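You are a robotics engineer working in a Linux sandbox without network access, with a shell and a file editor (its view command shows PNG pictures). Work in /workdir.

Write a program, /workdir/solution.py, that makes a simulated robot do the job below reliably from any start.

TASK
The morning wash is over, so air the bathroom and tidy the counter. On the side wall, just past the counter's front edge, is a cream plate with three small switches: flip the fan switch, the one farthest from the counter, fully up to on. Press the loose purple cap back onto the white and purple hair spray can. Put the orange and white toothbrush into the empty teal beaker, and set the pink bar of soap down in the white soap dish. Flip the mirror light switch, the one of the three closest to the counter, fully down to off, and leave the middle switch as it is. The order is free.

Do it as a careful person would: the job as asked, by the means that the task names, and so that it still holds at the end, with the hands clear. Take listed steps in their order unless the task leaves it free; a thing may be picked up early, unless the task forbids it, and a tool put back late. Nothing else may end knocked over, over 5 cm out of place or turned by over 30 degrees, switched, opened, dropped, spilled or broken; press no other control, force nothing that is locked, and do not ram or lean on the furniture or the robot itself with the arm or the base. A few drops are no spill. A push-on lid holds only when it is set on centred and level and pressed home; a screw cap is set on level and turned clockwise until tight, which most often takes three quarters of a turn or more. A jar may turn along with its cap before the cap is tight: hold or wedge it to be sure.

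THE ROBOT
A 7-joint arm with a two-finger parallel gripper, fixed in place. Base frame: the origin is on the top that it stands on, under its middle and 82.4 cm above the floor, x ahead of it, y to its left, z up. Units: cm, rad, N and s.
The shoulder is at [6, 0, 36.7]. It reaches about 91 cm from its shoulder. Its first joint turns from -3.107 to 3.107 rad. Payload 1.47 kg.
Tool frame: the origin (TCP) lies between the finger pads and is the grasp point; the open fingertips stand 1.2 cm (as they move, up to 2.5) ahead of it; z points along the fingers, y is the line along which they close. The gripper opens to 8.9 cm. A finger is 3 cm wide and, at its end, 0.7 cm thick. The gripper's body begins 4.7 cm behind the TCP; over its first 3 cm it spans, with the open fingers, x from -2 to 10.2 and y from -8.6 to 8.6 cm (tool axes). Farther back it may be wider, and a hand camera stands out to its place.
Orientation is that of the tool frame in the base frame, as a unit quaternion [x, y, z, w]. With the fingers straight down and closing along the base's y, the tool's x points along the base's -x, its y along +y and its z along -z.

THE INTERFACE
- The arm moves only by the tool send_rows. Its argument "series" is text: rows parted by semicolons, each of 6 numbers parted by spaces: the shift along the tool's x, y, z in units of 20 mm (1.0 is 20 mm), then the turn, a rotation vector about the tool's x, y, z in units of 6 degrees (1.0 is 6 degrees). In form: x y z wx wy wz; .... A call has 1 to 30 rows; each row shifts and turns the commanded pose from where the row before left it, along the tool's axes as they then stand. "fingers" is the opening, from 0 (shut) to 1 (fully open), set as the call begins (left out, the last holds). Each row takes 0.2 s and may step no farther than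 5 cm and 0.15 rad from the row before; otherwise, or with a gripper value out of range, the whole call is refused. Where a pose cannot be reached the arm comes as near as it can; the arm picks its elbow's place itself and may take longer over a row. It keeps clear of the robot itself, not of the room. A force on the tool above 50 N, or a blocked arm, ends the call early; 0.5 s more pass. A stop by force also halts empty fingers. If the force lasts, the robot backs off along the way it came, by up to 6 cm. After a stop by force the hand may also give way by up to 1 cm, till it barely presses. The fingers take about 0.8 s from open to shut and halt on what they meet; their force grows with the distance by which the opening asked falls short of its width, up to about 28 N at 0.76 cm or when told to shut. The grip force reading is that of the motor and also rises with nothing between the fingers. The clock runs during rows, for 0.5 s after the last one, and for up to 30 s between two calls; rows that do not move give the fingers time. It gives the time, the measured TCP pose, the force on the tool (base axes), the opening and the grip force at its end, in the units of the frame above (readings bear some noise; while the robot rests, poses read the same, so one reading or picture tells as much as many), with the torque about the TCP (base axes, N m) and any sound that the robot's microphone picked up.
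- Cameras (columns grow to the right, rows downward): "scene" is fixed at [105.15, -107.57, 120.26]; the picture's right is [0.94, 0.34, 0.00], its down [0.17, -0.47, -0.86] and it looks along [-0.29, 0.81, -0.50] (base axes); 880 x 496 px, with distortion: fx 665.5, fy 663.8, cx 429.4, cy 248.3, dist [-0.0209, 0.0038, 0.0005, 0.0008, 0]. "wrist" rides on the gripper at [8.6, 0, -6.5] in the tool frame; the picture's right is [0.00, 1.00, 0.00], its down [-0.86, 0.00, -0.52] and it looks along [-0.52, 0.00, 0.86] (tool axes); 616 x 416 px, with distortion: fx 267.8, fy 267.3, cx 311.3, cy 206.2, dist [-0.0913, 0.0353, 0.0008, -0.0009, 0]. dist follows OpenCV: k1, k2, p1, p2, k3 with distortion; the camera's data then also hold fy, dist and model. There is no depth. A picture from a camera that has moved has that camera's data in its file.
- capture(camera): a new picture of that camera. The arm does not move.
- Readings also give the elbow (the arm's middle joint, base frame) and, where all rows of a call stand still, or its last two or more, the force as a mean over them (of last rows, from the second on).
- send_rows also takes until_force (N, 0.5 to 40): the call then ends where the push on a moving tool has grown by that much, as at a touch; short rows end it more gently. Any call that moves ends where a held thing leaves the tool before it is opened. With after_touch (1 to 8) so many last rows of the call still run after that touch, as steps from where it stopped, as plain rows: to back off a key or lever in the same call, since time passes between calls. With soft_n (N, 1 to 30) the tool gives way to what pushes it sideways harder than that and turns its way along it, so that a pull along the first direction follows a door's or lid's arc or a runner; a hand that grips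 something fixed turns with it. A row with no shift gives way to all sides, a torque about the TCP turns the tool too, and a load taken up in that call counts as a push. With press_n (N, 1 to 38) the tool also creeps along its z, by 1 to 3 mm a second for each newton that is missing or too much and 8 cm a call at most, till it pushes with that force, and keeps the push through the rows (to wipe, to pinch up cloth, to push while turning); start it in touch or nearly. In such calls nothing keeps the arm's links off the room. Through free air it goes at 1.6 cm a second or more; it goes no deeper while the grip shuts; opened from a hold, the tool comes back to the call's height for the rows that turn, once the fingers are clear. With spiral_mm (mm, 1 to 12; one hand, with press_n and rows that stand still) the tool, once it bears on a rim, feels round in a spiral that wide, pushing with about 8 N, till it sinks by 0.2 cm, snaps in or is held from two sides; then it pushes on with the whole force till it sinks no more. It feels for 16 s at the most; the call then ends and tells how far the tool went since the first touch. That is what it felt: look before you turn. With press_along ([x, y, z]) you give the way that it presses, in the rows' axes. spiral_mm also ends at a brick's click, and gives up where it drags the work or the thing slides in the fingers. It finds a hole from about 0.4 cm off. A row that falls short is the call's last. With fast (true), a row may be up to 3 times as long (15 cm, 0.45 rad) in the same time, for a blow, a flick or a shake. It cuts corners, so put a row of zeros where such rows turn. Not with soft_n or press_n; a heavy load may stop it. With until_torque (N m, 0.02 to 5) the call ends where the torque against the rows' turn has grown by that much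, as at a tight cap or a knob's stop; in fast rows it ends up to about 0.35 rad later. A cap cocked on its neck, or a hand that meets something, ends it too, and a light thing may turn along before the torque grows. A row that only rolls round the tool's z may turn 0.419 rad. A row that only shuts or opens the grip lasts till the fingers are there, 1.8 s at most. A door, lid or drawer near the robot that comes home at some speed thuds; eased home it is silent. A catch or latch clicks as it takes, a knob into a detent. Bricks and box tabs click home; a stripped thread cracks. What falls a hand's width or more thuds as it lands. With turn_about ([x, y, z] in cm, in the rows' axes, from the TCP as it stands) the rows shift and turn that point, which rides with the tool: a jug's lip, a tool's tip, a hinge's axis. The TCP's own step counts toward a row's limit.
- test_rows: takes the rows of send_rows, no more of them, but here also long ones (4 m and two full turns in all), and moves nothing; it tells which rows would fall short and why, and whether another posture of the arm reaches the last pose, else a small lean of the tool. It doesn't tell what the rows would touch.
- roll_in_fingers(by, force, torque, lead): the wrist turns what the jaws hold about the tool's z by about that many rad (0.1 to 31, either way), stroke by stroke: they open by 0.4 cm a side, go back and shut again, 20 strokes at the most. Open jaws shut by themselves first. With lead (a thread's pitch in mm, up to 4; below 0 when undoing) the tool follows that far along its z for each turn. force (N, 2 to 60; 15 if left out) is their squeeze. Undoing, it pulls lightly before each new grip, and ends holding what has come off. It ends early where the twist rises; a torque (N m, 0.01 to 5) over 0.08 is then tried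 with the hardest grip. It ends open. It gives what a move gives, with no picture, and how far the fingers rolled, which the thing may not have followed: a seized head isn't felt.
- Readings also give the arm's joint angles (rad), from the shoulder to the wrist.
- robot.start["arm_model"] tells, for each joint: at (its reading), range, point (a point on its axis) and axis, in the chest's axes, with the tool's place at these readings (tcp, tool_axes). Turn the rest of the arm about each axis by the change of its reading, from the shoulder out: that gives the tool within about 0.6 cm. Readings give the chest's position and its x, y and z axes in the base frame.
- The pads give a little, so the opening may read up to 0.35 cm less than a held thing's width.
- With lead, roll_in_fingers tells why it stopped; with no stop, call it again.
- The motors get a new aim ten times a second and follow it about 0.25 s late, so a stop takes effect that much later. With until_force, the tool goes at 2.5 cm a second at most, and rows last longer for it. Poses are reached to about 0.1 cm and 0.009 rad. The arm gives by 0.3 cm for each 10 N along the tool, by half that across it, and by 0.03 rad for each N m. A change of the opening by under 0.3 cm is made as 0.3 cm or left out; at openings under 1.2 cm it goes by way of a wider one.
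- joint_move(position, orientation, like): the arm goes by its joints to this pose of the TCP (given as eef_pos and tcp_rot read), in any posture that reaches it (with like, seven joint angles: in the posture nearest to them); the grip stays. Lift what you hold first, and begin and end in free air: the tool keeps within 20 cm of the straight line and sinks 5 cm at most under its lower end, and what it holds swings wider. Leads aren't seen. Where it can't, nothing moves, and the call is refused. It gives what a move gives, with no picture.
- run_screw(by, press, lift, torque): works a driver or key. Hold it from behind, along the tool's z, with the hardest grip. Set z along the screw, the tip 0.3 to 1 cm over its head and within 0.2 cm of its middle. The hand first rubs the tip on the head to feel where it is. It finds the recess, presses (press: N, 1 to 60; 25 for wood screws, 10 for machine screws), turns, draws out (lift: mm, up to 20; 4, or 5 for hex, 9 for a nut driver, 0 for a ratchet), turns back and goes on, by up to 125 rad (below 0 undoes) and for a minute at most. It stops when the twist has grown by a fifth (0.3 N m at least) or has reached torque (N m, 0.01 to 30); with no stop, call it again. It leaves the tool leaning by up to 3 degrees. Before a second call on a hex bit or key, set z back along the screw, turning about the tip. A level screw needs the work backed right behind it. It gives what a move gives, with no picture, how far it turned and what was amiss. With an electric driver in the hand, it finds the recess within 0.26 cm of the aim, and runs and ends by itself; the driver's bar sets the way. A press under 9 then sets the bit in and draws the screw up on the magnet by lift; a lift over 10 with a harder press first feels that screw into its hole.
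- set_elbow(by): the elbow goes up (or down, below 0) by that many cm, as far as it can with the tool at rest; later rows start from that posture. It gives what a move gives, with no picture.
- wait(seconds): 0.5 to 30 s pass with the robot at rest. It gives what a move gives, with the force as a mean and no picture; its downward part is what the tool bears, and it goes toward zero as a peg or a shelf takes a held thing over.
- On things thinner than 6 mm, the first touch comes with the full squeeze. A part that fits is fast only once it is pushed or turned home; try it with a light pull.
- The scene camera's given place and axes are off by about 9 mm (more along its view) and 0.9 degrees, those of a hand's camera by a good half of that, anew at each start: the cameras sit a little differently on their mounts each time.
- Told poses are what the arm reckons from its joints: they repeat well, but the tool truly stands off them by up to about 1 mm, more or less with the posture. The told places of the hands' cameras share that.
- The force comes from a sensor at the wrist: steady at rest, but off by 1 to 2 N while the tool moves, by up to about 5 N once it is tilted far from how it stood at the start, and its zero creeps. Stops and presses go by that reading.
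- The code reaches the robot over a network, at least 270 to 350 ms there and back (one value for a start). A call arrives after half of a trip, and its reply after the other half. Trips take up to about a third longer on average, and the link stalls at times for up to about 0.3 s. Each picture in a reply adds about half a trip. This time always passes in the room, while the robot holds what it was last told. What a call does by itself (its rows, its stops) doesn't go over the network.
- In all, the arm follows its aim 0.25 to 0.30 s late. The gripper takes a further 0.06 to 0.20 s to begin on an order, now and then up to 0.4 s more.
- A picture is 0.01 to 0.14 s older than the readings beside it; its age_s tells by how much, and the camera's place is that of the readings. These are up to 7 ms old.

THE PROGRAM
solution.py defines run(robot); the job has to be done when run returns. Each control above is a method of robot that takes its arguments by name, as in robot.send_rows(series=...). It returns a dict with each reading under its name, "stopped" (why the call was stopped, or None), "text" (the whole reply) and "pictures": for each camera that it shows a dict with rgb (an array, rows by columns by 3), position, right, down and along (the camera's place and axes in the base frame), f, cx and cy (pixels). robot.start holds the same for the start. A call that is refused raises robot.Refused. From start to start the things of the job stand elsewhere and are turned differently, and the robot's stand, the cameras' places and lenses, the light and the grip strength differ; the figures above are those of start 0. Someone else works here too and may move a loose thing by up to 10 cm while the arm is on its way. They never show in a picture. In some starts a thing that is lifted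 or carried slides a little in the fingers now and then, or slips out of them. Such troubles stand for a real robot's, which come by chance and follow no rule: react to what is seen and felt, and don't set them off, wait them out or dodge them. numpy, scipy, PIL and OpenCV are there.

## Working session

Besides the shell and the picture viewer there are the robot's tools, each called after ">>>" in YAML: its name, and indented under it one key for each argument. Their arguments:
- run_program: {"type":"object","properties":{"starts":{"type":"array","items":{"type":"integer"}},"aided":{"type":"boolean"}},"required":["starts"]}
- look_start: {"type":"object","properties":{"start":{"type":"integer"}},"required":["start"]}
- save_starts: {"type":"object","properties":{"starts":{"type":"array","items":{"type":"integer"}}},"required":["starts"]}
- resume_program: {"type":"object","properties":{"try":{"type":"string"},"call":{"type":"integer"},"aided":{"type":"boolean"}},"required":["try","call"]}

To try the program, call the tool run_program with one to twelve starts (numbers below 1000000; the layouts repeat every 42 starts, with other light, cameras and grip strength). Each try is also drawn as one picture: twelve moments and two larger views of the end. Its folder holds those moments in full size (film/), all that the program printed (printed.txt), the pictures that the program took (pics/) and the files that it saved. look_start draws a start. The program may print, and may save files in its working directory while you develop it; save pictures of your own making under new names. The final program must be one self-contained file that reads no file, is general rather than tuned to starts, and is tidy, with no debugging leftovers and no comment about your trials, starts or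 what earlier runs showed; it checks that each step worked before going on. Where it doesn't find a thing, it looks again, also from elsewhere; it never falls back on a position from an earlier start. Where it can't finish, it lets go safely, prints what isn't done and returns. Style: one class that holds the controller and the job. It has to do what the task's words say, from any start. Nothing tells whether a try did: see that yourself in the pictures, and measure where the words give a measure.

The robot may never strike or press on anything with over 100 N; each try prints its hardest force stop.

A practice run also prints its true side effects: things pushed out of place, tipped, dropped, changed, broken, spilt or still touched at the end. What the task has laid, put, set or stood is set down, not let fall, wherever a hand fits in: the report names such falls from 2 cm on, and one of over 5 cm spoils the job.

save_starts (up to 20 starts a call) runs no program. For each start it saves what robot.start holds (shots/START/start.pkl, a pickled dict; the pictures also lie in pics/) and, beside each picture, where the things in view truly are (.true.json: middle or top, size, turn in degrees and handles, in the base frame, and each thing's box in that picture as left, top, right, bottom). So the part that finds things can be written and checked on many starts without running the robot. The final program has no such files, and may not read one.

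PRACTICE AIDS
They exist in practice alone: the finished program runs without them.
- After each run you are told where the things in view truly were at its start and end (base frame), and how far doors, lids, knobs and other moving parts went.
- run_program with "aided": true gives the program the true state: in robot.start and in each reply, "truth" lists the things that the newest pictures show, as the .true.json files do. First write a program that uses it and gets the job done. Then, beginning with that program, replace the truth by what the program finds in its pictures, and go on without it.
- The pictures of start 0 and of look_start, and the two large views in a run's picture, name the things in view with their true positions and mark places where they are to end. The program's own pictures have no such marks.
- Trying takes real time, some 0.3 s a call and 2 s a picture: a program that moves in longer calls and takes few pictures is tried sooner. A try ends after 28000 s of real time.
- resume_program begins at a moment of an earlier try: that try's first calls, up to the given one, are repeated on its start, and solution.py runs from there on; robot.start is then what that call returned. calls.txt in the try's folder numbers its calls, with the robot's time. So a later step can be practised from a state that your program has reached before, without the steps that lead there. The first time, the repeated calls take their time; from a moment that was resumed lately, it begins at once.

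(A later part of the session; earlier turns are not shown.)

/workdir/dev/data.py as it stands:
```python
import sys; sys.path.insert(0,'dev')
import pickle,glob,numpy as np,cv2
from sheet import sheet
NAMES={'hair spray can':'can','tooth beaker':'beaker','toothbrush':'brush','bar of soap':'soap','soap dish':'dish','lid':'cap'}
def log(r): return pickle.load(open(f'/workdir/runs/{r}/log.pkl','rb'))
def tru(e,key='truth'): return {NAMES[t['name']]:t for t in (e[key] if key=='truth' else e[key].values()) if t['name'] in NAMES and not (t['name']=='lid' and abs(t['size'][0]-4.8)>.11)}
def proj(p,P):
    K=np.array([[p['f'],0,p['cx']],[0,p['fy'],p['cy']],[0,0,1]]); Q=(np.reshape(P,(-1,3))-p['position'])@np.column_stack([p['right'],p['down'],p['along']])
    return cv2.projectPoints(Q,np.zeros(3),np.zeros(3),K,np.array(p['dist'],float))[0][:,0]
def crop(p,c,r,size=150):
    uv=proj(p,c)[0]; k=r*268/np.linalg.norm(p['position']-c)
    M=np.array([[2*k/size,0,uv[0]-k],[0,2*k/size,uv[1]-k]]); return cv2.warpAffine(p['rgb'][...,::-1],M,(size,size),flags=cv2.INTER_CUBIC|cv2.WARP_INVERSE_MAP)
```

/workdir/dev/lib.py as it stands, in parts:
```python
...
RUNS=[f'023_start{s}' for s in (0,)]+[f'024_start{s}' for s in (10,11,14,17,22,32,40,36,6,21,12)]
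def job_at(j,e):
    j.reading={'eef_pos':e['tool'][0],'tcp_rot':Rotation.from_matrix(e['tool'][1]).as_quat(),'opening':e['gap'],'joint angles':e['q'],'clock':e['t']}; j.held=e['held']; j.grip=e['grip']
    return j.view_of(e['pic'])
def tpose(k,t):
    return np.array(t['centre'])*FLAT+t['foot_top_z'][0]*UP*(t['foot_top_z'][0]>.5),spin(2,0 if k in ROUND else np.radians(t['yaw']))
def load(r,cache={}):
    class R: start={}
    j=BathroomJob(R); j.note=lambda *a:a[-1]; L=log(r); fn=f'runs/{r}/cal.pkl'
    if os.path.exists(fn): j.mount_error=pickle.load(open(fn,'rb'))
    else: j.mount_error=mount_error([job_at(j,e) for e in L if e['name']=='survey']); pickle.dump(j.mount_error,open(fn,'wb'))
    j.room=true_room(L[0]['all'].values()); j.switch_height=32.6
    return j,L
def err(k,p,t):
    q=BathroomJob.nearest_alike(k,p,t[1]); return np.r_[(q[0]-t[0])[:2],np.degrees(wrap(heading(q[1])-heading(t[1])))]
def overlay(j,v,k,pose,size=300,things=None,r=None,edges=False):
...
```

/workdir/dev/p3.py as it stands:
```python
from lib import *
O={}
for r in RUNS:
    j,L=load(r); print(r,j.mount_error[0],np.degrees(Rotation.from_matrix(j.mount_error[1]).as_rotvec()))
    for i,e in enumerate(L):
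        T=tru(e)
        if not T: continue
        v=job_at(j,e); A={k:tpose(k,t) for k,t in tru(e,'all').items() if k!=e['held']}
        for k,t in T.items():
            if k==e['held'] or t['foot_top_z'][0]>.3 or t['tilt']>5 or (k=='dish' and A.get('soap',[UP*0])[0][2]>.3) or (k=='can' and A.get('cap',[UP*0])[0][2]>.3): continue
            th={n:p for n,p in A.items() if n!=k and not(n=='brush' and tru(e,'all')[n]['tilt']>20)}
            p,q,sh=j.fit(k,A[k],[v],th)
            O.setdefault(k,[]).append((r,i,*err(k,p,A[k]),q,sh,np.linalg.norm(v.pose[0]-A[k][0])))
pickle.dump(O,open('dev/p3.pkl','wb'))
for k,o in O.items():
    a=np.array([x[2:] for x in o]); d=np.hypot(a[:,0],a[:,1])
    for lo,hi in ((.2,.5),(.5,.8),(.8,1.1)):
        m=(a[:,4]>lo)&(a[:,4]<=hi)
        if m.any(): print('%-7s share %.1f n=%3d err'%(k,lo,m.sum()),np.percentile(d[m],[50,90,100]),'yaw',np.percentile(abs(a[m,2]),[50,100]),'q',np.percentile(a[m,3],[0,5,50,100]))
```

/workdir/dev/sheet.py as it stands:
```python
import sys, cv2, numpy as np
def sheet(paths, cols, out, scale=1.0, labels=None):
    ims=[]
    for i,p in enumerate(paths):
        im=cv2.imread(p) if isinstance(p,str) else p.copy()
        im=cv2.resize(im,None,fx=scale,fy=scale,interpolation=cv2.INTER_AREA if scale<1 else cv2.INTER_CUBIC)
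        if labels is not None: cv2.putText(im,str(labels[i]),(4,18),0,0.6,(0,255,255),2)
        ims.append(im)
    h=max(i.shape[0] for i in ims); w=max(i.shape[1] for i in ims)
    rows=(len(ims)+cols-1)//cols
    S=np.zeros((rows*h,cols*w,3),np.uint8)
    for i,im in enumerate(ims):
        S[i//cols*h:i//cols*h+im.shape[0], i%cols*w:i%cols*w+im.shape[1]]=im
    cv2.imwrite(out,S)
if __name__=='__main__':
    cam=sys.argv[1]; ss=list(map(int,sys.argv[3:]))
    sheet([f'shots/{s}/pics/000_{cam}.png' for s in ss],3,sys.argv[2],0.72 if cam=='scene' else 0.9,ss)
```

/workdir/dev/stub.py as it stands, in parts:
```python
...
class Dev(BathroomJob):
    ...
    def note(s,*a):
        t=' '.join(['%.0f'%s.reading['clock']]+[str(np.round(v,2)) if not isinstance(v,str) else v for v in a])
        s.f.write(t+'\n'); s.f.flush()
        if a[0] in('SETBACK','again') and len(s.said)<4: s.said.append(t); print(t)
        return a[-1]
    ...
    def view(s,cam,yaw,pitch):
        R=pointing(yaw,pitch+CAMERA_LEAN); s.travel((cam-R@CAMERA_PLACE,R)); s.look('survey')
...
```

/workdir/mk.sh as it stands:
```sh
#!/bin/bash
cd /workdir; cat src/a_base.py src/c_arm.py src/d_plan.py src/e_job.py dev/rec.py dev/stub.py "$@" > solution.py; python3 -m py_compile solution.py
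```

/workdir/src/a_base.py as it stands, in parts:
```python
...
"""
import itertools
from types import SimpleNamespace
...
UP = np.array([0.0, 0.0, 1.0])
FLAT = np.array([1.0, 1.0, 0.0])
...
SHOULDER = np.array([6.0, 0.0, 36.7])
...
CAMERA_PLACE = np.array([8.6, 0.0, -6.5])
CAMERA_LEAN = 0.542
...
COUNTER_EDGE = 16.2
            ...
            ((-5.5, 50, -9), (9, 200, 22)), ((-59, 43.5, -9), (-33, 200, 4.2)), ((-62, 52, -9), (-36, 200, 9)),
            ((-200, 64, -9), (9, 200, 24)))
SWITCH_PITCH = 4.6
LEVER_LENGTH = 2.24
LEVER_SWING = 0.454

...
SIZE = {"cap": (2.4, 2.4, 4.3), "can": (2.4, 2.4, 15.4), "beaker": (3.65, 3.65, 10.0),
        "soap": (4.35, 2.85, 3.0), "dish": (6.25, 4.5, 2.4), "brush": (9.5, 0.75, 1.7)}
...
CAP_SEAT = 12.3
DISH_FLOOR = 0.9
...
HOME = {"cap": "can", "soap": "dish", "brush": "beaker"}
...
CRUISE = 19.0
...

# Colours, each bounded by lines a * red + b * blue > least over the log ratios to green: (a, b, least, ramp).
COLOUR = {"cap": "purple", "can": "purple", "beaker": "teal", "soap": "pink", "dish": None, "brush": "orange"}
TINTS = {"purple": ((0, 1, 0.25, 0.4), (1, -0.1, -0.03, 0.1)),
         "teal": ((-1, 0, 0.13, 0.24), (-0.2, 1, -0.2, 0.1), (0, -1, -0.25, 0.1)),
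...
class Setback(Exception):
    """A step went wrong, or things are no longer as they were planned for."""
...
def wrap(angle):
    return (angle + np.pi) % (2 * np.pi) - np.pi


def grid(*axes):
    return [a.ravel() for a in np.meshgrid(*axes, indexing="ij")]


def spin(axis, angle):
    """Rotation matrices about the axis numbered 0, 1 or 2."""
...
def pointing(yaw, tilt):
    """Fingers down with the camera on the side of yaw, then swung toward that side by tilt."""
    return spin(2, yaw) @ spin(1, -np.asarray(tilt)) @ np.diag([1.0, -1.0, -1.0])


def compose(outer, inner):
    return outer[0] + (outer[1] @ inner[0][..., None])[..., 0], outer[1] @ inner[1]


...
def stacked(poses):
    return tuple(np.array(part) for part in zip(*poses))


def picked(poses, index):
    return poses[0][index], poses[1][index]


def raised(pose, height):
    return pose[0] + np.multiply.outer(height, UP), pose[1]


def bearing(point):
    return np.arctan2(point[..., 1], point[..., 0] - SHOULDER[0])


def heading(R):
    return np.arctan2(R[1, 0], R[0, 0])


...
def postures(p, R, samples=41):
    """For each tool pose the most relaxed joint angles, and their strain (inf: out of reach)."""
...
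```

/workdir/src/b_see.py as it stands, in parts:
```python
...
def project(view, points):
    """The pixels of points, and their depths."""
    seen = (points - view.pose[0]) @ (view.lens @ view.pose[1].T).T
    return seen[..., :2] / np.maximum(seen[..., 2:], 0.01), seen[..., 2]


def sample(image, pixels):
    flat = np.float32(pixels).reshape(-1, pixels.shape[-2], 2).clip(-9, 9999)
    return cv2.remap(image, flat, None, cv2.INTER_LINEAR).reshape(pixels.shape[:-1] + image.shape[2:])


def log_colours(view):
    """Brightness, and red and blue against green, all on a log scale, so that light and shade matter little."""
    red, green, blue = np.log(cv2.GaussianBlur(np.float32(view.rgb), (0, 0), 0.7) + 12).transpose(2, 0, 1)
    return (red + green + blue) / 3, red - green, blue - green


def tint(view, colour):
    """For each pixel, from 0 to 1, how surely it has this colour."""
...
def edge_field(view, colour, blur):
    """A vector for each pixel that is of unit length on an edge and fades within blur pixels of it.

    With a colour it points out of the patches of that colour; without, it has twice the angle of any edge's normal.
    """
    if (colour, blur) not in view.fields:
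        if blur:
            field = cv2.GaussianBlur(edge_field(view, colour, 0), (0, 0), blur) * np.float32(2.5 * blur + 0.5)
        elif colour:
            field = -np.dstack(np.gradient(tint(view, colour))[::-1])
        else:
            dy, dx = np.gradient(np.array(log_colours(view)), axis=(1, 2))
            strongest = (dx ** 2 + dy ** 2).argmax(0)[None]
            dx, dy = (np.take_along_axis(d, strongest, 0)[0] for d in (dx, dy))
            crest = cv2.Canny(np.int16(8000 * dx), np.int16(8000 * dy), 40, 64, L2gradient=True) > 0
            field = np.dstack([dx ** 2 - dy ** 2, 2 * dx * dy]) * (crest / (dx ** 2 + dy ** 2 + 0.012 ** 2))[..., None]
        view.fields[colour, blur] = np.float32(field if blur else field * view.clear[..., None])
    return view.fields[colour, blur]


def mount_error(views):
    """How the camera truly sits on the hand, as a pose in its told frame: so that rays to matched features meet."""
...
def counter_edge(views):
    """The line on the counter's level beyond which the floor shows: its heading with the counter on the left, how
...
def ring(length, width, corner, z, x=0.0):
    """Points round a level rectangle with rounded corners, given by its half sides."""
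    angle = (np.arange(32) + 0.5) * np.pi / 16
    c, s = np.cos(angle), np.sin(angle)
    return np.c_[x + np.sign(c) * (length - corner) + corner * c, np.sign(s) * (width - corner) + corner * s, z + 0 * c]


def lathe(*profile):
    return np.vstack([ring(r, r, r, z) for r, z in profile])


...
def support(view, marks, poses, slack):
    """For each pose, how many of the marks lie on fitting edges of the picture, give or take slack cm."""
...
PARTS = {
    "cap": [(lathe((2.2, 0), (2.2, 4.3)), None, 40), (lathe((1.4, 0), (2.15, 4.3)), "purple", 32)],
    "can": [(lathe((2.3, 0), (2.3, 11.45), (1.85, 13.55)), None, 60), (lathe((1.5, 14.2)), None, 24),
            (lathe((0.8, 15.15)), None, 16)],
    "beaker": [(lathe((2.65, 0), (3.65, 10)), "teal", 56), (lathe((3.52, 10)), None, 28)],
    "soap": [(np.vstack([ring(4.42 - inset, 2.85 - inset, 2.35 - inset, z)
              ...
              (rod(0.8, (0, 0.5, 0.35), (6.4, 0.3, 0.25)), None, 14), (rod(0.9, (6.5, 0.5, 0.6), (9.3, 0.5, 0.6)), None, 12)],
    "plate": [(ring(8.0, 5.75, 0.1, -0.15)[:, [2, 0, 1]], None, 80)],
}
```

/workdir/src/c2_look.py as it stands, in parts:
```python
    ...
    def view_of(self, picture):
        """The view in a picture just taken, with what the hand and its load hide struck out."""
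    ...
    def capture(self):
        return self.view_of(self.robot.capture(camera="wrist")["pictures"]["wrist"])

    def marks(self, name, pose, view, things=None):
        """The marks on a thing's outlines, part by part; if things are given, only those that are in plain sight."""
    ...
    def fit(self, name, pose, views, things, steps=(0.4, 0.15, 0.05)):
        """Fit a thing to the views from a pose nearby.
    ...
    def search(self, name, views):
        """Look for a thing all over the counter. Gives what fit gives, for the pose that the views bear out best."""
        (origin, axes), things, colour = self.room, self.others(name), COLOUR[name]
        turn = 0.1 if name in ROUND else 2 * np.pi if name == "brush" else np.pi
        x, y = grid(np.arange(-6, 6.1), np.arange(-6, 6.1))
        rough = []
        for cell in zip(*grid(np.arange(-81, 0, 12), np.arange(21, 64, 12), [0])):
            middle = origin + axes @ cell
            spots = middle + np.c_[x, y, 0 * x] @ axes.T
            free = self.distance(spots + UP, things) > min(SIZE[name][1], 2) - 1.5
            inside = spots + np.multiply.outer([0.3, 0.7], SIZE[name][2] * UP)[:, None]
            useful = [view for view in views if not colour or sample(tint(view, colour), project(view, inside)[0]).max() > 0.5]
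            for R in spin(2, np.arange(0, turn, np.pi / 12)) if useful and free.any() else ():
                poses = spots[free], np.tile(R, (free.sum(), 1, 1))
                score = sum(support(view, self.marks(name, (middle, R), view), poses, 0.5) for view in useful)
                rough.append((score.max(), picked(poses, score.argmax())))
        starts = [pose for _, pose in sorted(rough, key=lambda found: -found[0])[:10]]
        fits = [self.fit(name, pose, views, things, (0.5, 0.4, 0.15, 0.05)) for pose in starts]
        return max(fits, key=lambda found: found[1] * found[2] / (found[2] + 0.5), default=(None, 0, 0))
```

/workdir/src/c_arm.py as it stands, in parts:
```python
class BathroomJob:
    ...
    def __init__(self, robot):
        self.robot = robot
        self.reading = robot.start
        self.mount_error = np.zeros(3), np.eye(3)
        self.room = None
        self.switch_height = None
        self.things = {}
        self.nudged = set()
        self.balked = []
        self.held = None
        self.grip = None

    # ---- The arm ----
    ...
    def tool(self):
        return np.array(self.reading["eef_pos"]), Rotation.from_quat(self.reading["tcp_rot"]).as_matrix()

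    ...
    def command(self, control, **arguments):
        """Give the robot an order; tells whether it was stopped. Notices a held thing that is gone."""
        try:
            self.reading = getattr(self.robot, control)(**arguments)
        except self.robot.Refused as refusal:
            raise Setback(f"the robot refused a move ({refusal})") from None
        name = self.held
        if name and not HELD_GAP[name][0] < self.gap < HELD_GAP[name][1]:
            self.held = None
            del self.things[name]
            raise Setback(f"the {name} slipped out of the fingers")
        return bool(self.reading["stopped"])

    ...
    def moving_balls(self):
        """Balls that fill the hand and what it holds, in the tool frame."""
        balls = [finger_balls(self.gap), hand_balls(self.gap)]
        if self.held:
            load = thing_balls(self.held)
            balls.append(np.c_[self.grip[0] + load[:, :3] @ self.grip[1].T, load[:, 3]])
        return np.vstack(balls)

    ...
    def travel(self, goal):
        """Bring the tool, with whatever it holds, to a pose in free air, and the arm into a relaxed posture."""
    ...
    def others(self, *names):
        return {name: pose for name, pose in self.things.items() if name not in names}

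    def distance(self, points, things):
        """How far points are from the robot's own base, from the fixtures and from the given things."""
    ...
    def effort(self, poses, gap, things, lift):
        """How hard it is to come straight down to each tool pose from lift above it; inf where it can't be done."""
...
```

View /workdir/view/a.png

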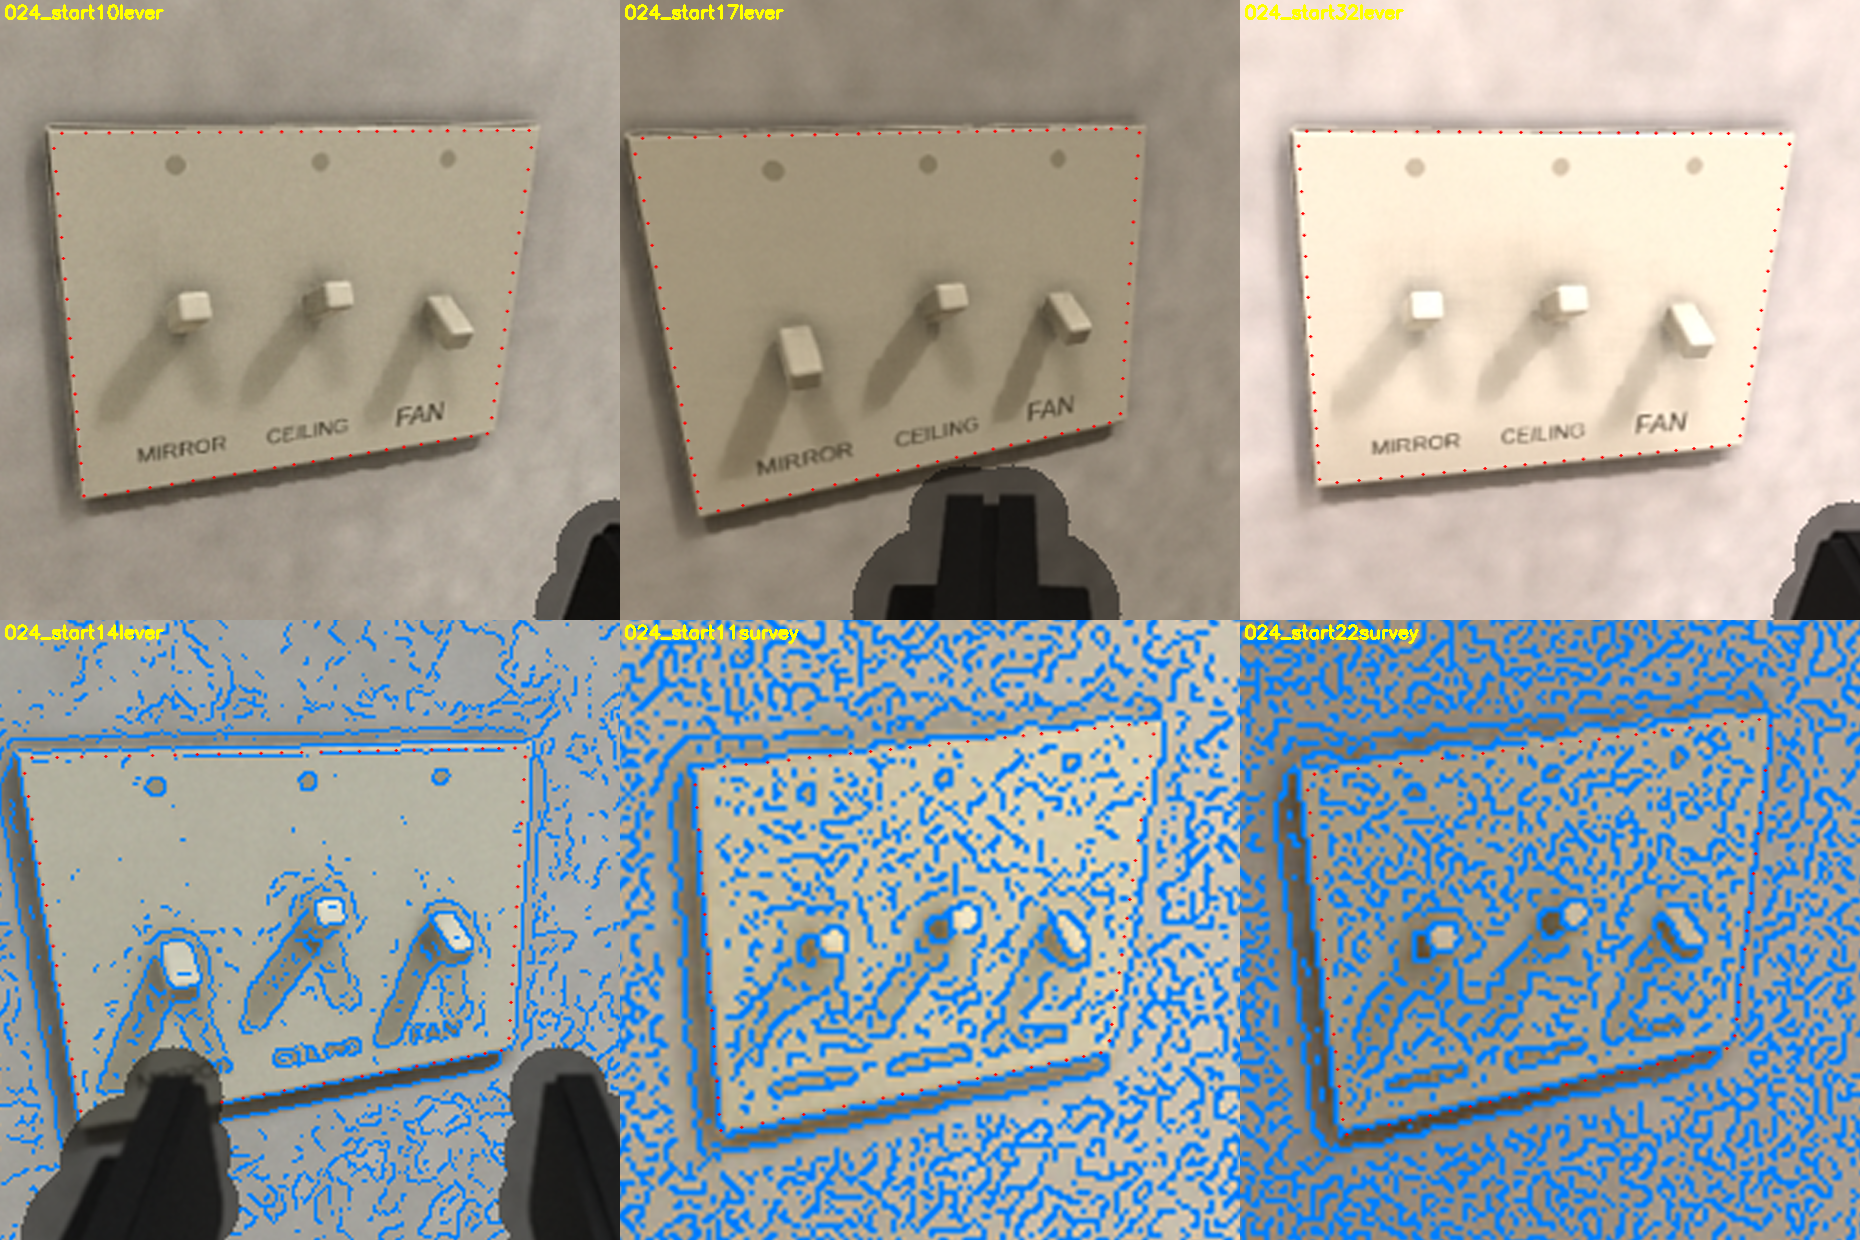

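```bash
cd /workdir && python3 - <<'E'
s=open('src/b_see.py').read()
a=s.index("            dy, dx = np.gradient(np.array(log_c"); b=s.index("        view.fields[colour, blur] = ")
s=s[:a]+'''            slopes = np.array(np.gradient(np.array(log_colours(view)), axis=(1, 2)))
            grain = np.median(np.hypot(*slopes)[:, view.clear > 0], axis=1)
            slopes /= np.hypot(2.2 * grain, 0.007)[:, None, None]
            dy, dx = np.take_along_axis(slopes, np.hypot(*slopes).argmax(0)[None, None], 1)[:, 0]
            crest = cv2.Canny(np.int16(100 * dx), np.int16(100 * dy), 60, 100, L2gradient=True) > 0
            field = np.dstack([dx ** 2 - dy ** 2, 2 * dx * dy]) * (crest / (dx ** 2 + dy ** 2 + 1))[..., None]
'''+s[b:]
open('src/b_see.py','w').write(s)
E
cat > dev/p11.py <<'E'
from lib import *
TC=pickle.load(open('dev/truecal.pkl','rb')); D=[]
for r in RUNS:
    j,L=load(r); j.mount_error=TC[r]
    for e in [e for e in L if e['name']=='lever'][::2][:3]:
        st=[np.sign(e['all'][n]['now']) for n in('fan switch','ceiling light switch','mirror light switch')]
        D.append([j,job_at(j,e),(j.room[0]+32.6*UP,j.room[1]),st,(j.room[0]+32.6*UP)])
def lever(a,k,way):
    box=np.array(grid((-a[5],-.3),(-a[6],a[6]),(-a[7],a[7]))).T@spin(1,way*LEVER_SWING).T+[0,4.6*k,0]
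    return [(box,None,12),(box[:4],None,8)]
def f(a,st): return [(ring(a[0],a[1],.1,-.15)[:,[2,0,1]],None,60)]+[(ring(a[2],a[2],a[2],-.15,y)[:,[2,0,1]]+a[3]*UP,None,8) for y in(-4.6,0,4.6)]+sum((lever(a,k,w) for k,w in zip((-1,0,1),st)),[])
a=np.array([8.15,5.75,.33,4.5,0,2.24,.45,.35])
def Q(a,keep=False):
    q=[]
    for d in D:
        PARTS['plate']=f(a,d[3]); r=d[0].fit('plate',d[2],[d[1]],None,(.15,.05,.03) if keep else (.03,)); q.append(r[1])
        if keep: d[2]=r[0]
    return np.mean(q)
for st in (.15,.07,.04,.04):
    q=Q(a,True)
    for i in (0,1,2,3,5,6,7):
        for s in (1,-1):
            while True:
                b=a.copy(); b[i]+=s*st; qb=Q(b)
                if qb>q+.001: a,q=b,qb
                else: break
print(a,q); E=np.array([(d[2][0]-d[4])@d[0].room[1] for d in D]); print(E.mean(0),E.std(0))
S=[]
for d in D:
    for k,w in zip((-1,0,1),d[3]):
        s=[]
        for way in(w,-w):
            PARTS['x']=lever(a,k,way); s.append(support(d[1],d[0].marks('x',d[2],d[1]),stacked([d[2]]),.05)[0]/20)
        S.append(s+[w])
S=np.array(S)
for w in(1,-1): m=S[:,2]==w; print(w,np.percentile(S[m,0],[0,10,50]),np.percentile(S[m,1],[50,90,100]),(S[m,0]-S[m,1]).min())
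E
python3 dev/p11.py & python3 dev/p3.py | tail -18 | grep "share 0.[58]"; wait
```

```text
[8.08 5.75 0.36 4.7  0.   2.28 0.41 0.35] 0.6988669921241274
[-0.25  0.06  0.11] [0.11 0.11 0.08]
1 [0.38 0.49 0.58] [0.02 0.11 0.12] 0.34346648960420834
-1 [0.38 0.42 0.5 ] [-0.01  0.02  0.07] 0.37777287309283336
can     share 0.5 n=  8 err [0.14 0.46 0.47] yaw [0. 0.] q [0.33 0.42 0.77 0.95]
can     share 0.8 n= 55 err [0.18 0.42 1.03] yaw [0. 0.] q [0.52 0.64 0.75 0.97]
brush   share 0.5 n= 20 err [0.24 0.46 0.7 ] yaw [0.3  2.11] q [0.52 0.55 0.66 0.75]
brush   share 0.8 n= 87 err [0.18 0.47 0.72] yaw [0.3  2.41] q [0.52 0.61 0.69 0.82]
beaker  share 0.5 n= 35 err [0.18 0.64 1.03] yaw [0. 0.] q [0.49 0.53 0.73 0.88]
beaker  share 0.8 n= 53 err [0.18 0.45 0.9 ] yaw [0. 0.] q [0.61 0.68 0.8  0.94]
soap    share 0.5 n= 30 err [0.21 0.4  0.53] yaw [0.66 3.29] q [0.63 0.68 0.81 0.87]
soap    share 0.8 n= 55 err [0.18 0.47 0.64] yaw [0.66 2.63] q [0.6  0.69 0.82 0.93]
dish    share 0.5 n= 19 err [0.29 0.75 1.17] yaw [0.46 3.67] q [0.72 0.73 0.91 1.  ]
dish    share 0.8 n= 57 err [0.18 0.44 0.65] yaw [0.46 1.83] q [0.64 0.69 0.92 0.99]
cap     share 0.5 n=  2 err [0.31 0.33 0.34] yaw [0. 0.] q [0.71 0.71 0.77 0.83]
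cap     share 0.8 n= 61 err [0.18 0.36 0.67] yaw [0. 0.] q [0.67 0.73 0.79 0.96]
```

```bash
cd /workdir && python3 - <<'E'
s=open('src/b_see.py').read()
s=s.replace('''    "plate": [(ring(8.0, 5.75, 0.1, -0.15)[:, [2, 0, 1]], None, 80)],
''','''    "plate": [(ring(8.08, 5.75, 0.1, -0.35)[:, [2, 0, 1]], None, 60)]
    + [(ring(0.36, 0.36, 0.36, -0.35, y)[:, [2, 0, 1]] + 4.7 * UP, None, 10) for y in (-SWITCH_PITCH, 0, SWITCH_PITCH)],
    "lever": [(np.transpose(grid(ends, (-0.41, 0.41), (-0.35, 0.35))), None, 10) for ends in ((-2.45, -0.5), (-2.45,))],
''')
open('src/b_see.py','w').write(s)
s=open('src/a_base.py').read()
s=s.replace("LEVER_LENGTH = 2.24\n","SWITCH_HEIGHT = 32.6\n")
s=s.replace("((-200, 64, -9), (9, 200, 24)))","((-200, 64, -9), (9, 200, 24)), ((-200, 80, -9), (9, 200, 200)))")
s=s.replace('''# Colours, each''','''# Views of the counter: the camera's place (ahead, left, up), its yaw and its pitch from straight down. Ahead is
# toward the side wall, and counts from the shoulder for the near views and from that wall for the far ones.
NEAR_VIEWS = ((46, 0, 39, -0.5, -0.55), (48, 1, 40, 1.25, -0.55), (46, -2, 45, -1.1, 0.4), (48, -10, 50, -0.3, 0.85))
FAR_VIEWS = ((-30, -5, 45, 1.25, 0.5), (-22, -4, 42, 0, -0.1), (-36, -1, 45, -1.0, -0.3))
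# A thing counts as seen when this share of its outline is borne out, and as gone when less than the second is.
SEEN, GONE = 0.52, 0.38
# Colours, each''')
open('src/a_base.py','w').write(s)
s=open('src/c_arm.py').read()
s=s.replace("        self.things = {}\n","        self.things = {}\n        self.last_seen = {}\n        self.lost = set()\n        self.stowed = set()\n        self.cap_locked = False\n")
s=s.replace("        self.switch_height = None\n","        self.switch_height = SWITCH_HEIGHT\n")
s=s.replace("            del self.things[name]\n","            self.forget(name, self.tool[0])\n")
open('src/c_arm.py','w').write(s)
E
cat >> src/c2_look.py <<'E'

    def at_home(self, name, views):
        """The pose of a thing if the views show it in its home, else None."""
        if HOME.get(name) not in self.things:
            return None
        p, R = self.things[HOME[name]]
        if name == "brush":
            mouth = p + SIZE["beaker"][2] * UP + np.c_[(*grid(*[np.linspace(-3.2, 3.2, 40)] * 2), np.zeros(1600))]
            mouth = mouth[np.linalg.norm((mouth - p) * FLAT, axis=1) < 3.2]
            orange = max(sample(tint(view, "orange") * view.clear, project(view, mouth)[0]).mean() for view in views)
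            return (p + SIZE["brush"][0] * UP, spin(1, -np.pi / 2)) if self.note("orange", orange) > 0.02 else None
        seat = raised((p, R), CAP_SEAT if name == "cap" else DISH_FLOOR)
        pose, quality, share = self.fit(name, seat, views, self.others(name, HOME[name]), (0.8, 0.4, 0.15, 0.05))
        self.note("home", name, quality, share, (pose[0] - seat[0]) @ R)
        return pose if quality > SEEN and share > 0.6 else None

    def recognise(self, name, views):
        """Find a thing in the views, in its home or on the counter. Tells whether it is there."""
        pose = self.at_home(name, views)
        if pose is None:
            pose, quality, share = self.search(name, views)
            self.note("search", name, quality, share)
            if quality < SEEN or share < 0.7:
                return False
        self.things[name] = pose
        return True

    def forget(self, name, place):
        """A thing is no longer where it was known to be; it will be looked for around this place."""
        self.things.pop(name, None)
        self.last_seen[name] = place * FLAT

    def look(self):
        """Take a view, and bring what is known of the things near the hand up to date."""
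        view = self.capture()
        for name, known in self.others(self.held, *self.stowed).items():
            if np.linalg.norm(known[0] - view.pose[0]) < 42:
                pose, quality, share = self.fit(name, known, [view], self.others(name, self.held))
                self.note("look", name, quality, share, pose[0] - known[0])
                if quality > SEEN and share > 0.7:
                    self.things[name] = pose
                elif quality < GONE and share > 0.35:
                    self.forget(name, known[0])
        return view

    # ---- Going to look ----

    def views_from(self, origin, along, vantages):
        """Views from vantages, which are given in a level frame with this origin and heading."""
        views = []
        for *place, yaw, pitch in vantages:
            R = pointing(along + yaw, pitch + CAMERA_LEAN)
            with contextlib.suppress(Setback):
                self.travel((origin + spin(2, along) @ place - R @ CAMERA_PLACE, R))
                views.append(self.capture())
        return views

    def go_over(self, spot):
        """Bring the camera to where it has a clear view from above of a spot on the counter."""
        yaw, slant = grid(np.arange(12) * np.pi / 6, np.linspace(-0.6, 0.6, 7))
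        R, balls = pointing(yaw, slant - 0.2 + CAMERA_LEAN), self.moving_balls()
        height = np.maximum(33, CRUISE + 1 - (R[:, 2] @ (balls[:, :3] - CAMERA_PLACE).T - balls[:, 3]).min(1))
        sight = height[:, None] * (UP - np.tan(slant)[:, None] * spin(2, yaw)[:, :, 0])
        p = spot * FLAT + sight - R @ CAMERA_PLACE
        q, strain = postures(p, R)
        tall = {name: pose for name, pose in self.others(self.held).items() if np.linalg.norm((pose[0] - spot) * FLAT) > 3}
        leeway = self.distance(spot * FLAT + np.linspace(0.15, 0.8, 10)[:, None, None] * sight, tall).min(0)
        cost = (self.effort((p, R), self.gap, self.others(self.held), 0) + 5 * slant ** 2 + 0.6 * np.clip(4 - leeway, 0, 9)
                + 0.3 * abs(q - self.joints).max(1))
        self.travel(picked((p, R), cost.argmin()))

    def find(self, name):
        """Look for a thing from above: first where it was last, then all along the counter. Tells whether it is found."""
        if name in self.things:
            self.forget(name, self.things[name][0])
        origin, axes = self.room
        sweep = [origin + axes @ (x, y, 0) for y in (28, 46) for x in (-12, -32, -52)]
        last = self.last_seen.get(name, sweep[0])
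        for spot in [last] + sorted(sweep, key=lambda spot: np.linalg.norm(spot - last)):
            try:
                self.go_over(spot)
            except Setback:
                self.note("no view", name)
                continue
            if self.recognise(name, [self.look()]):
                return True
        return False

    def find_room(self, views):
        """Place the room by the counter's front edge and the switch plate. Tells whether both are seen."""
        along, left, length = counter_edge(views)
        axes = spin(2, along)
        starts = [SHOULDER * FLAT + axes @ (ahead, left - COUNTER_EDGE, SWITCH_HEIGHT) for ahead in range(55, 105, 2)]
        fits = [self.fit("plate", (start, axes), views, None, (0.8, 0.4, 0.15, 0.05)) for start in starts]
        (p, R), quality, share = max(fits, key=lambda found: found[1] * min(found[2], 1))
        self.note("room", length, quality, share)
        if length > 18 and quality > GONE and share > 0.7:
            self.room, self.switch_height = (p * FLAT, R), p[2]
        return self.room is not None

    def survey(self):
        """Find the room and the things in it, and learn from the same views how the camera sits on the hand."""
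        foot, views = SHOULDER * FLAT, [self.view_of(self.robot.start["pictures"]["wrist"])]
        for yaw in (-0.7, 0.5, -1.7):
            if counter_edge(views)[2] < 18:
                views += self.views_from(foot, yaw, [(38, 0, 50, 0, 0)])
        along, _, length = counter_edge(views)
        if length < 18:
            raise Setback("the counter's edge is not to be seen")
        views = self.views_from(foot, along, NEAR_VIEWS)
        for vantage in ((50, -20, 45, -0.2, 1.1), (50, -5, 48, -0.6, 1.0)):
            if not self.find_room(views):
                views += self.views_from(foot, along, [vantage])
        if not self.find_room(views):
            raise Setback("the switch plate is not to be seen")
        toward_wall = self.room[1][:, 0]
        views += self.views_from(foot + toward_wall * ((self.room[0] - foot) @ toward_wall), along, FAR_VIEWS)
        self.mount_error = mount_error(views)
        for view in views:
            view.pose = compose(view.pose, self.mount_error)
        self.find_room(views)
        for name in ("beaker", "can", "dish", "cap", "soap", "brush"):
            self.recognise(name, views)

    def lever_state(self, lever):
        """Look at the plate from close by, place it anew, and tell whether a lever is up (1) or down (-1)."""
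        for aside, above in ((0.1, 7), (-0.15, 9), (0.25, 4)):
            plate = raised(self.room, self.switch_height)
            reach = np.linalg.norm((plate[0] - SHOULDER) * FLAT)
            vantage = min(reach - 24, 72), 0, self.switch_height + above, aside * lever, 1.2
            for view in self.views_from(SHOULDER * FLAT, bearing(plate[0]), [vantage]):
                (p, R), quality, share = self.fit("plate", plate, [view], None, (0.4, 0.3, 0.12, 0.04))
                up, down = (support(view, self.marks("lever", pose, view), stacked([pose]), 0.05)[0] / 20 for pose in
                            ((p + SWITCH_PITCH * lever * R[:, 1], R @ spin(1, way * LEVER_SWING)) for way in (1, -1)))
                self.note("lever", quality, share, up, down, (p - plate[0]) @ R)
                if quality > GONE and share > 0.6 and abs(up - down) > 0.15:
                    self.room, self.switch_height = (p * FLAT, R), p[2]
                    return 1 if up > down else -1
        raise Setback("the lever can't be made out")
E
sed -i 's/^import itertools/import contextlib\nimport itertools/' src/a_base.py
cat > dev/p12.py <<'E'
from lib import *
part=int(sys.argv[1])
for r in RUNS[part::2]:
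    j,L=load(r); V=[job_at(j,e) for e in L if e['name']=='survey']; room=j.room; j.room=None; N=[]; j.note=lambda *a:(N.append(a),a[-1])[1]; t=time.time()
    j.find_room(V); line='%s room %s %.1f z%.2f q%.2f '%(r[-2:],((j.room[0]-room[0])@room[1])[:2],np.degrees(wrap(heading(j.room[1])-heading(room[1]))),j.switch_height,N[-1][2])
    T=tru(L[4],'all')
    for k in ("beaker", "can", "dish", "cap", "soap", "brush"):
        ok=j.recognise(k,V); e=err(k,j.things[k],tpose(k,T[k])) if ok else np.full(3,np.nan); line+='| %s %.2f %.0f q%.2f s%.1f '%(k,np.hypot(*e[:2]),e[2],N[-1][2],N[-1][3])
    print(line,'%.0fs'%(time.time()-t),flush=True)
E
(python3 dev/p12.py 0 & python3 dev/p12.py 1; wait)
```

```text
10 room [-0.18  0.09] 0.1 z32.80 q0.72 | beaker 0.15 0 q0.82 s2.7 | can 0.03 0 q0.66 s2.8 | dish 0.05 -0 q0.92 s4.0 | cap 0.26 0 q0.76 s2.3 | soap 0.31 0 q0.79 s2.4 | brush 0.20 0 q0.71 s3.3  5s
t0 room [-0.22  0.1 ] 0.1 z32.60 q0.72 | beaker 0.28 0 q0.79 s1.5 | can 0.16 0 q0.84 s3.2 | dish 0.18 0 q0.92 s3.7 | cap 0.35 0 q0.66 s2.0 | soap 0.11 0 q0.77 s3.3 | brush 0.01 -0 q0.61 s3.7  6s
14 room [-0.34  0.12] 0.0 z32.85 q0.73 | beaker 0.05 0 q0.76 s2.6 | can nan nan q0.22 s2.4 | dish 0.08 -0 q0.90 s3.7 | cap 0.21 0 q0.70 s2.0 | soap 0.10 -0 q0.82 s1.9 | brush 0.13 -0 q0.71 s3.3  5s
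11 room [-0.31  0.05] 0.0 z32.90 q0.67 | beaker 0.11 0 q0.72 s3.1 | can 0.27 0 q0.53 s1.8 | dish 0.20 -1 q0.71 s4.0 | cap 0.22 0 q0.71 s2.0 | soap 0.16 -1 q0.76 s2.3 | brush 0.06 -0 q0.64 s3.0  6s
22 room [-0.6   0.42] 0.3 z32.75 q0.68 | beaker 0.27 0 q0.55 s3.0 | can 0.13 0 q0.67 s1.8 | dish 0.45 -0 q0.61 s2.3 | cap 0.41 0 q0.61 s2.0 | soap 0.28 -0 q0.71 s3.6 | brush nan nan q0.42 s3.3  6s
17 room [-0.36  0.14] 0.7 z32.85 q0.74 | beaker 0.05 0 q0.81 s2.3 | can 0.07 0 q0.78 s1.9 | dish 0.18 0 q0.92 s2.3 | cap 0.14 0 q0.76 s2.0 | soap 0.16 -1 q0.80 s2.6 | brush 0.06 -0 q0.67 s3.2  6s
40 room [-0.35  0.36] 0.5 z32.55 q0.71 | beaker 0.39 0 q0.67 s2.2 | can 0.39 0 q0.66 s2.2 | dish 0.35 1 q0.67 s3.7 | cap 0.59 0 q0.60 s1.9 | soap 0.43 2 q0.75 s2.2 | brush 0.42 0 q0.59 s3.3  6s
32 room [-0.15  0.16] 0.3 z32.75 q0.72 | beaker 0.11 0 q0.80 s2.5 | can 0.12 0 q0.70 s1.8 | dish 0.10 0 q0.83 s4.0 | cap 0.23 0 q0.72 s2.0 | soap 0.17 0 q0.75 s2.7 | brush 0.12 -0 q0.57 s3.8  6s
t6 room [-0.35  0.06] -0.2 z32.85 q0.71 | beaker 0.10 0 q0.84 s3.3 | can 0.24 0 q0.65 s2.9 | dish 0.14 -0 q0.95 s4.0 | cap 0.03 0 q0.74 s2.4 | soap 0.06 -1 q0.75 s4.2 | brush 0.18 -0 q0.67 s4.0  6s
36 room [-0.38  0.32] 0.4 z33.10 q0.71 | beaker 0.13 0 q0.82 s2.7 | can 0.34 0 q0.69 s2.5 | dish 0.21 1 q0.86 s4.0 | cap 0.05 0 q0.80 s2.1 | soap 0.05 -1 q0.76 s3.0 | brush 0.15 -0 q0.66 s3.7  6s
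12 room [-0.4   0.27] 0.9 z32.90 q0.73 | beaker 0.03 0 q0.81 s2.5 | can nan nan q0.18 s2.6 | dish 0.12 0 q0.94 s3.4 | cap 0.17 0 q0.77 s2.0 | soap 0.08 -1 q0.81 s2.3 | brush 0.06 -0 q0.65 s3.5  6s
21 room [-0.46  0.14] 0.7 z32.75 q0.73 | beaker 0.15 0 q0.75 s3.3 | can 0.17 0 q0.70 s3.0 | dish 0.16 0 q0.91 s3.8 | cap 0.34 0 q0.71 s2.0 | soap 0.29 0 q0.74 s3.4 | brush 0.13 -0 q0.62 s3.3  6s
```

```bash
cd /workdir && cat > dev/p13.py <<'E'
from lib import *
ims=[];nm=[]
for r in ('024_start14','024_start12','024_start11'):
    j,L=load(r); V=[job_at(j,e) for e in L if e['name']=='survey']; T=tru(L[4],'all'); t=tpose('can',T['can']); print((t[0]-j.room[0])@j.room[1])
    j.recognise('beaker',V); print(j.fit('can',t,V,j.others('can'))[1:]); p=j.search('can',V); print((p[0][0]-j.room[0])@j.room[1],p[1:])
    for v in V[1:]:
        ins=t[0]+np.multiply.outer([0.3,0.7],15.4*UP)
        ims.append(overlay(j,v,'can',t,300,edges=v is V[2])); nm.append('%.2f'%sample(tint(v,'purple'),project(v,ins)[0]).max())
sheet(ims,6,'view/a.png',1,nm)
E
python3 dev/p13.py
```

```text
[-37.83  26.58   0.  ]
(np.float64(0.7146716567908868), 3.0)
[-14.51  40.07   0.  ] (np.float64(0.2129892642239572), 2.39)
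[-33.5  31.5   0. ]
(np.float64(0.8209476833727614), 3.0)
[-14.5   40.05   0.  ] (np.float64(0.1748203743569932), 2.6)
[-11.03  32.31   0.  ]
(np.float64(0.5302128899805878), 1.82)
[-10.79  32.21   0.  ] (np.float64(0.5302676634569031), 1.78)
```

View /workdir/view/a.png

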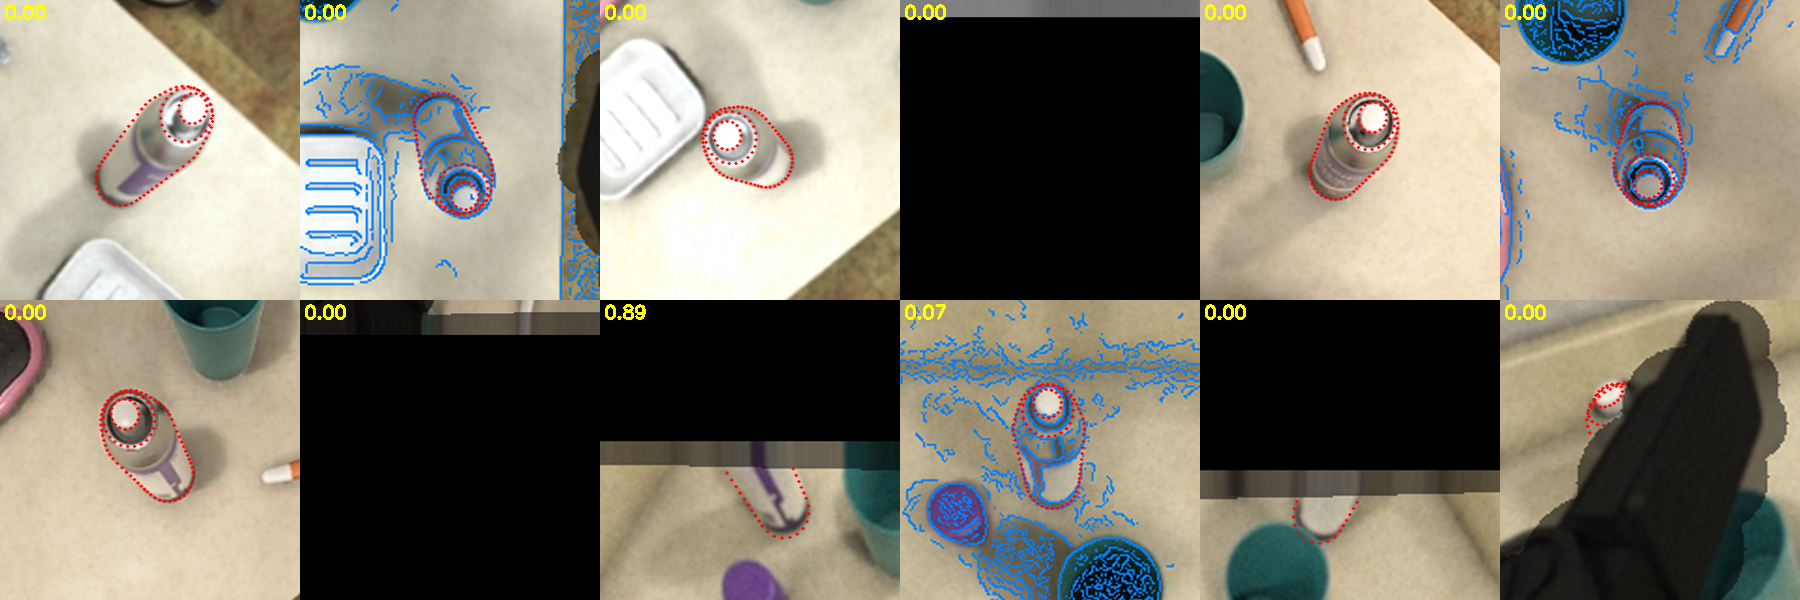

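```bash
cd /workdir && python3 - <<'E'
s=open('src/a_base.py').read()
s=s.replace('''COLOUR = {"cap": "purple", "can": "purple", "beaker": "teal", "soap": "pink", "dish": None, "brush": "orange"}\n''','')
open('src/a_base.py','w').write(s)
s=open('src/b_see.py').read()
s=s.replace('''[(lathe((2.2, 0), (2.2, 4.3)), None, 40), (lathe((1.4, 0), (2.15, 4.3)), "purple", 32)]''','''[(lathe((1.4, 0), (2.15, 4.3)), "purple", 32), (lathe((2.2, 0), (2.2, 4.3)), None, 40)]''')
s=s.replace("ring(8.08, 5.75, 0.1, -0.35)","ring(8.2, 5.83, 0.1, -0.2)").replace("0.36, -0.35, y)[:, [2, 0, 1]] + 4.7 * UP, None, 10) for y in (-SWITCH_PITCH, 0, SWITCH_PITCH)]","0.36, -0.2, y)[:, [2, 0, 1]] + 4.76 * UP, None, 10) for y in (-4.66, 0, 4.66)]").replace("-2.45","-2.3")
open('src/b_see.py','w').write(s)
s=open('src/c2_look.py').read()
s=s.replace("COLOUR[name]","PARTS[name][0][1]")
open('src/c2_look.py','w').write(s)
E
cat > dev/p14.py <<'E'
from lib import *
part=int(sys.argv[1]); rs=np.random.RandomState(0); A=[];B=[]
for r in RUNS[part::2]:
    j,L=load(r)
    for i,e in enumerate(L):
        if e['name']=='lever': continue
        Tt=tru(e,'all'); T={k:tpose(k,t) for k,t in Tt.items() if k!=e['held']}; now=tru(e)
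        if 'brush' in Tt and Tt['brush']['tilt']>20: T.pop('brush',0)
        v=job_at(j,e); j.things=T
        for k in T:
            if T[k][0][2]>.3 or any(HOME.get(n)==k and T[n][0][2]>.3 for n in T): continue
            if k in now:
                for _ in range(3):
                    d=rs.uniform(1.6,10); p=(T[k][0]+spin(2,rs.uniform(0,6.3))[:,0]*d,T[k][1])
                    if j.fits(k,stacked([p]),T)[0]<0: continue
                    f=j.fit(k,p,[v],j.others(k)); B.append((r,i,k,f[1],f[2],d,np.linalg.norm(f[0][0]-T[k][0])))
            if e['name']=='survey' or i%4==0:
                f=j.search(k,[v])
                if f[0] is not None: A.append((r,i,k,f[1],f[2],j.fit(k,T[k],[v],j.others(k),(.1,))[2],*err(k,f[0],T[k]),*((f[0][0]-j.room[0])@j.room[1])[:2]))
pickle.dump((A,B),open(f'dev/p14_{part}.pkl','wb'))
E
cat > dev/p15.py <<'E'
from lib import *
A=[];B=[]
for p in(0,1): a,b=pickle.load(open(f'dev/p14_{p}.pkl','rb')); A+=a;B+=b
for k in SIZE:
    a=[x for x in A if x[2]==k]; good=lambda x:np.hypot(x[6],x[7])<1.3 and abs(x[8])<12
    t=np.array([x[3] for x in a if good(x) and x[4]>.7]); f=sorted([x for x in a if not good(x) and x[4]>.7],key=lambda x:-x[3])
    print(k,'true',len(t),np.percentile(t,[0,5,50]),'missed',sum(1 for x in a if x[5]>.8 and not good(x)),'false',[(x[0][-2:],x[1],round(float(x[3]),2),round(x[4],1),int(x[9]),int(x[10])) for x in f[:4]])
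    b=np.array([x[3:] for x in B if x[2]==k and x[6]>1.2])
    for lo,hi in((.35,.7),(.7,1.1)):
        m=(b[:,1]>lo)&(b[:,1]<=hi); print('    displaced',lo,m.sum(),np.percentile(b[m,0],[50,90,97,100]))
E
time (python3 dev/p14.py 0 & python3 dev/p14.py 1; wait); python3 dev/p15.py
```

```text
cap true 31 [0.7  0.73 0.79] missed 0 false [('22', 4, 0.18, 1.0, -6, 18), ('22', 3, 0.17, 1.0, -6, 18), ('32', 4, 0.12, 0.9, -8, 47)]
    displaced 0.35 22 [0.06 0.16 0.21 0.23]
    displaced 0.7 122 [0.07 0.15 0.23 0.31]
can true 31 [0.57 0.61 0.74] missed 0 false [('32', 24, 0.47, 1.0, -29, 57), ('10', 12, 0.44, 0.8, -49, 28), ('17', 1, 0.44, 0.8, -19, 40), ('32', 12, 0.41, 0.9, -14, 50)]
    displaced 0.35 33 [0.22 0.34 0.44 0.46]
    displaced 0.7 96 [0.13 0.27 0.38 0.39]
beaker true 36 [0.66 0.7  0.82] missed 0 false [('10', 12, 0.21, 0.9, -40, 43), ('12', 12, 0.2, 0.7, -31, 58), ('14', 12, 0.19, 0.7, -78, 20), ('14', 20, 0.19, 0.7, -78, 20)]
    displaced 0.35 109 [0.09 0.23 0.27 0.35]
    displaced 0.7 129 [0.06 0.14 0.17 0.53]
soap true 37 [0.7  0.72 0.81] missed 0 false [('22', 4, 0.05, 1.0, -15, 24)]
    displaced 0.35 30 [0.03 0.19 0.21 0.27]
    displaced 0.7 112 [0.02 0.25 0.32 0.35]
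dish true 47 [0.64 0.68 0.92] missed 0 false [('12', 2, 0.77, 0.7, -59, 24), ('t0', 12, 0.56, 1.0, -73, 13), ('36', 12, 0.46, 0.7, -78, 13), ('t6', 12, 0.41, 0.8, -71, 15)]
    displaced 0.35 55 [0.28 0.59 0.69 0.71]
    displaced 0.7 126 [0.2  0.5  0.58 0.7 ]
brush true 48 [0.5  0.61 0.69] missed 0 false [('40', 0, 0.38, 0.9, -70, 57), ('17', 0, 0.37, 0.9, -73, 58), ('12', 0, 0.36, 0.9, -73, 58), ('14', 16, 0.36, 1.0, -73, 58)]
    displaced 0.35 48 [0.04 0.37 0.54 0.62]
    displaced 0.7 110 [0.1  0.44 0.49 0.53]
real	1m27.334s
user	2m41.269s
sys	0m1.047s
```

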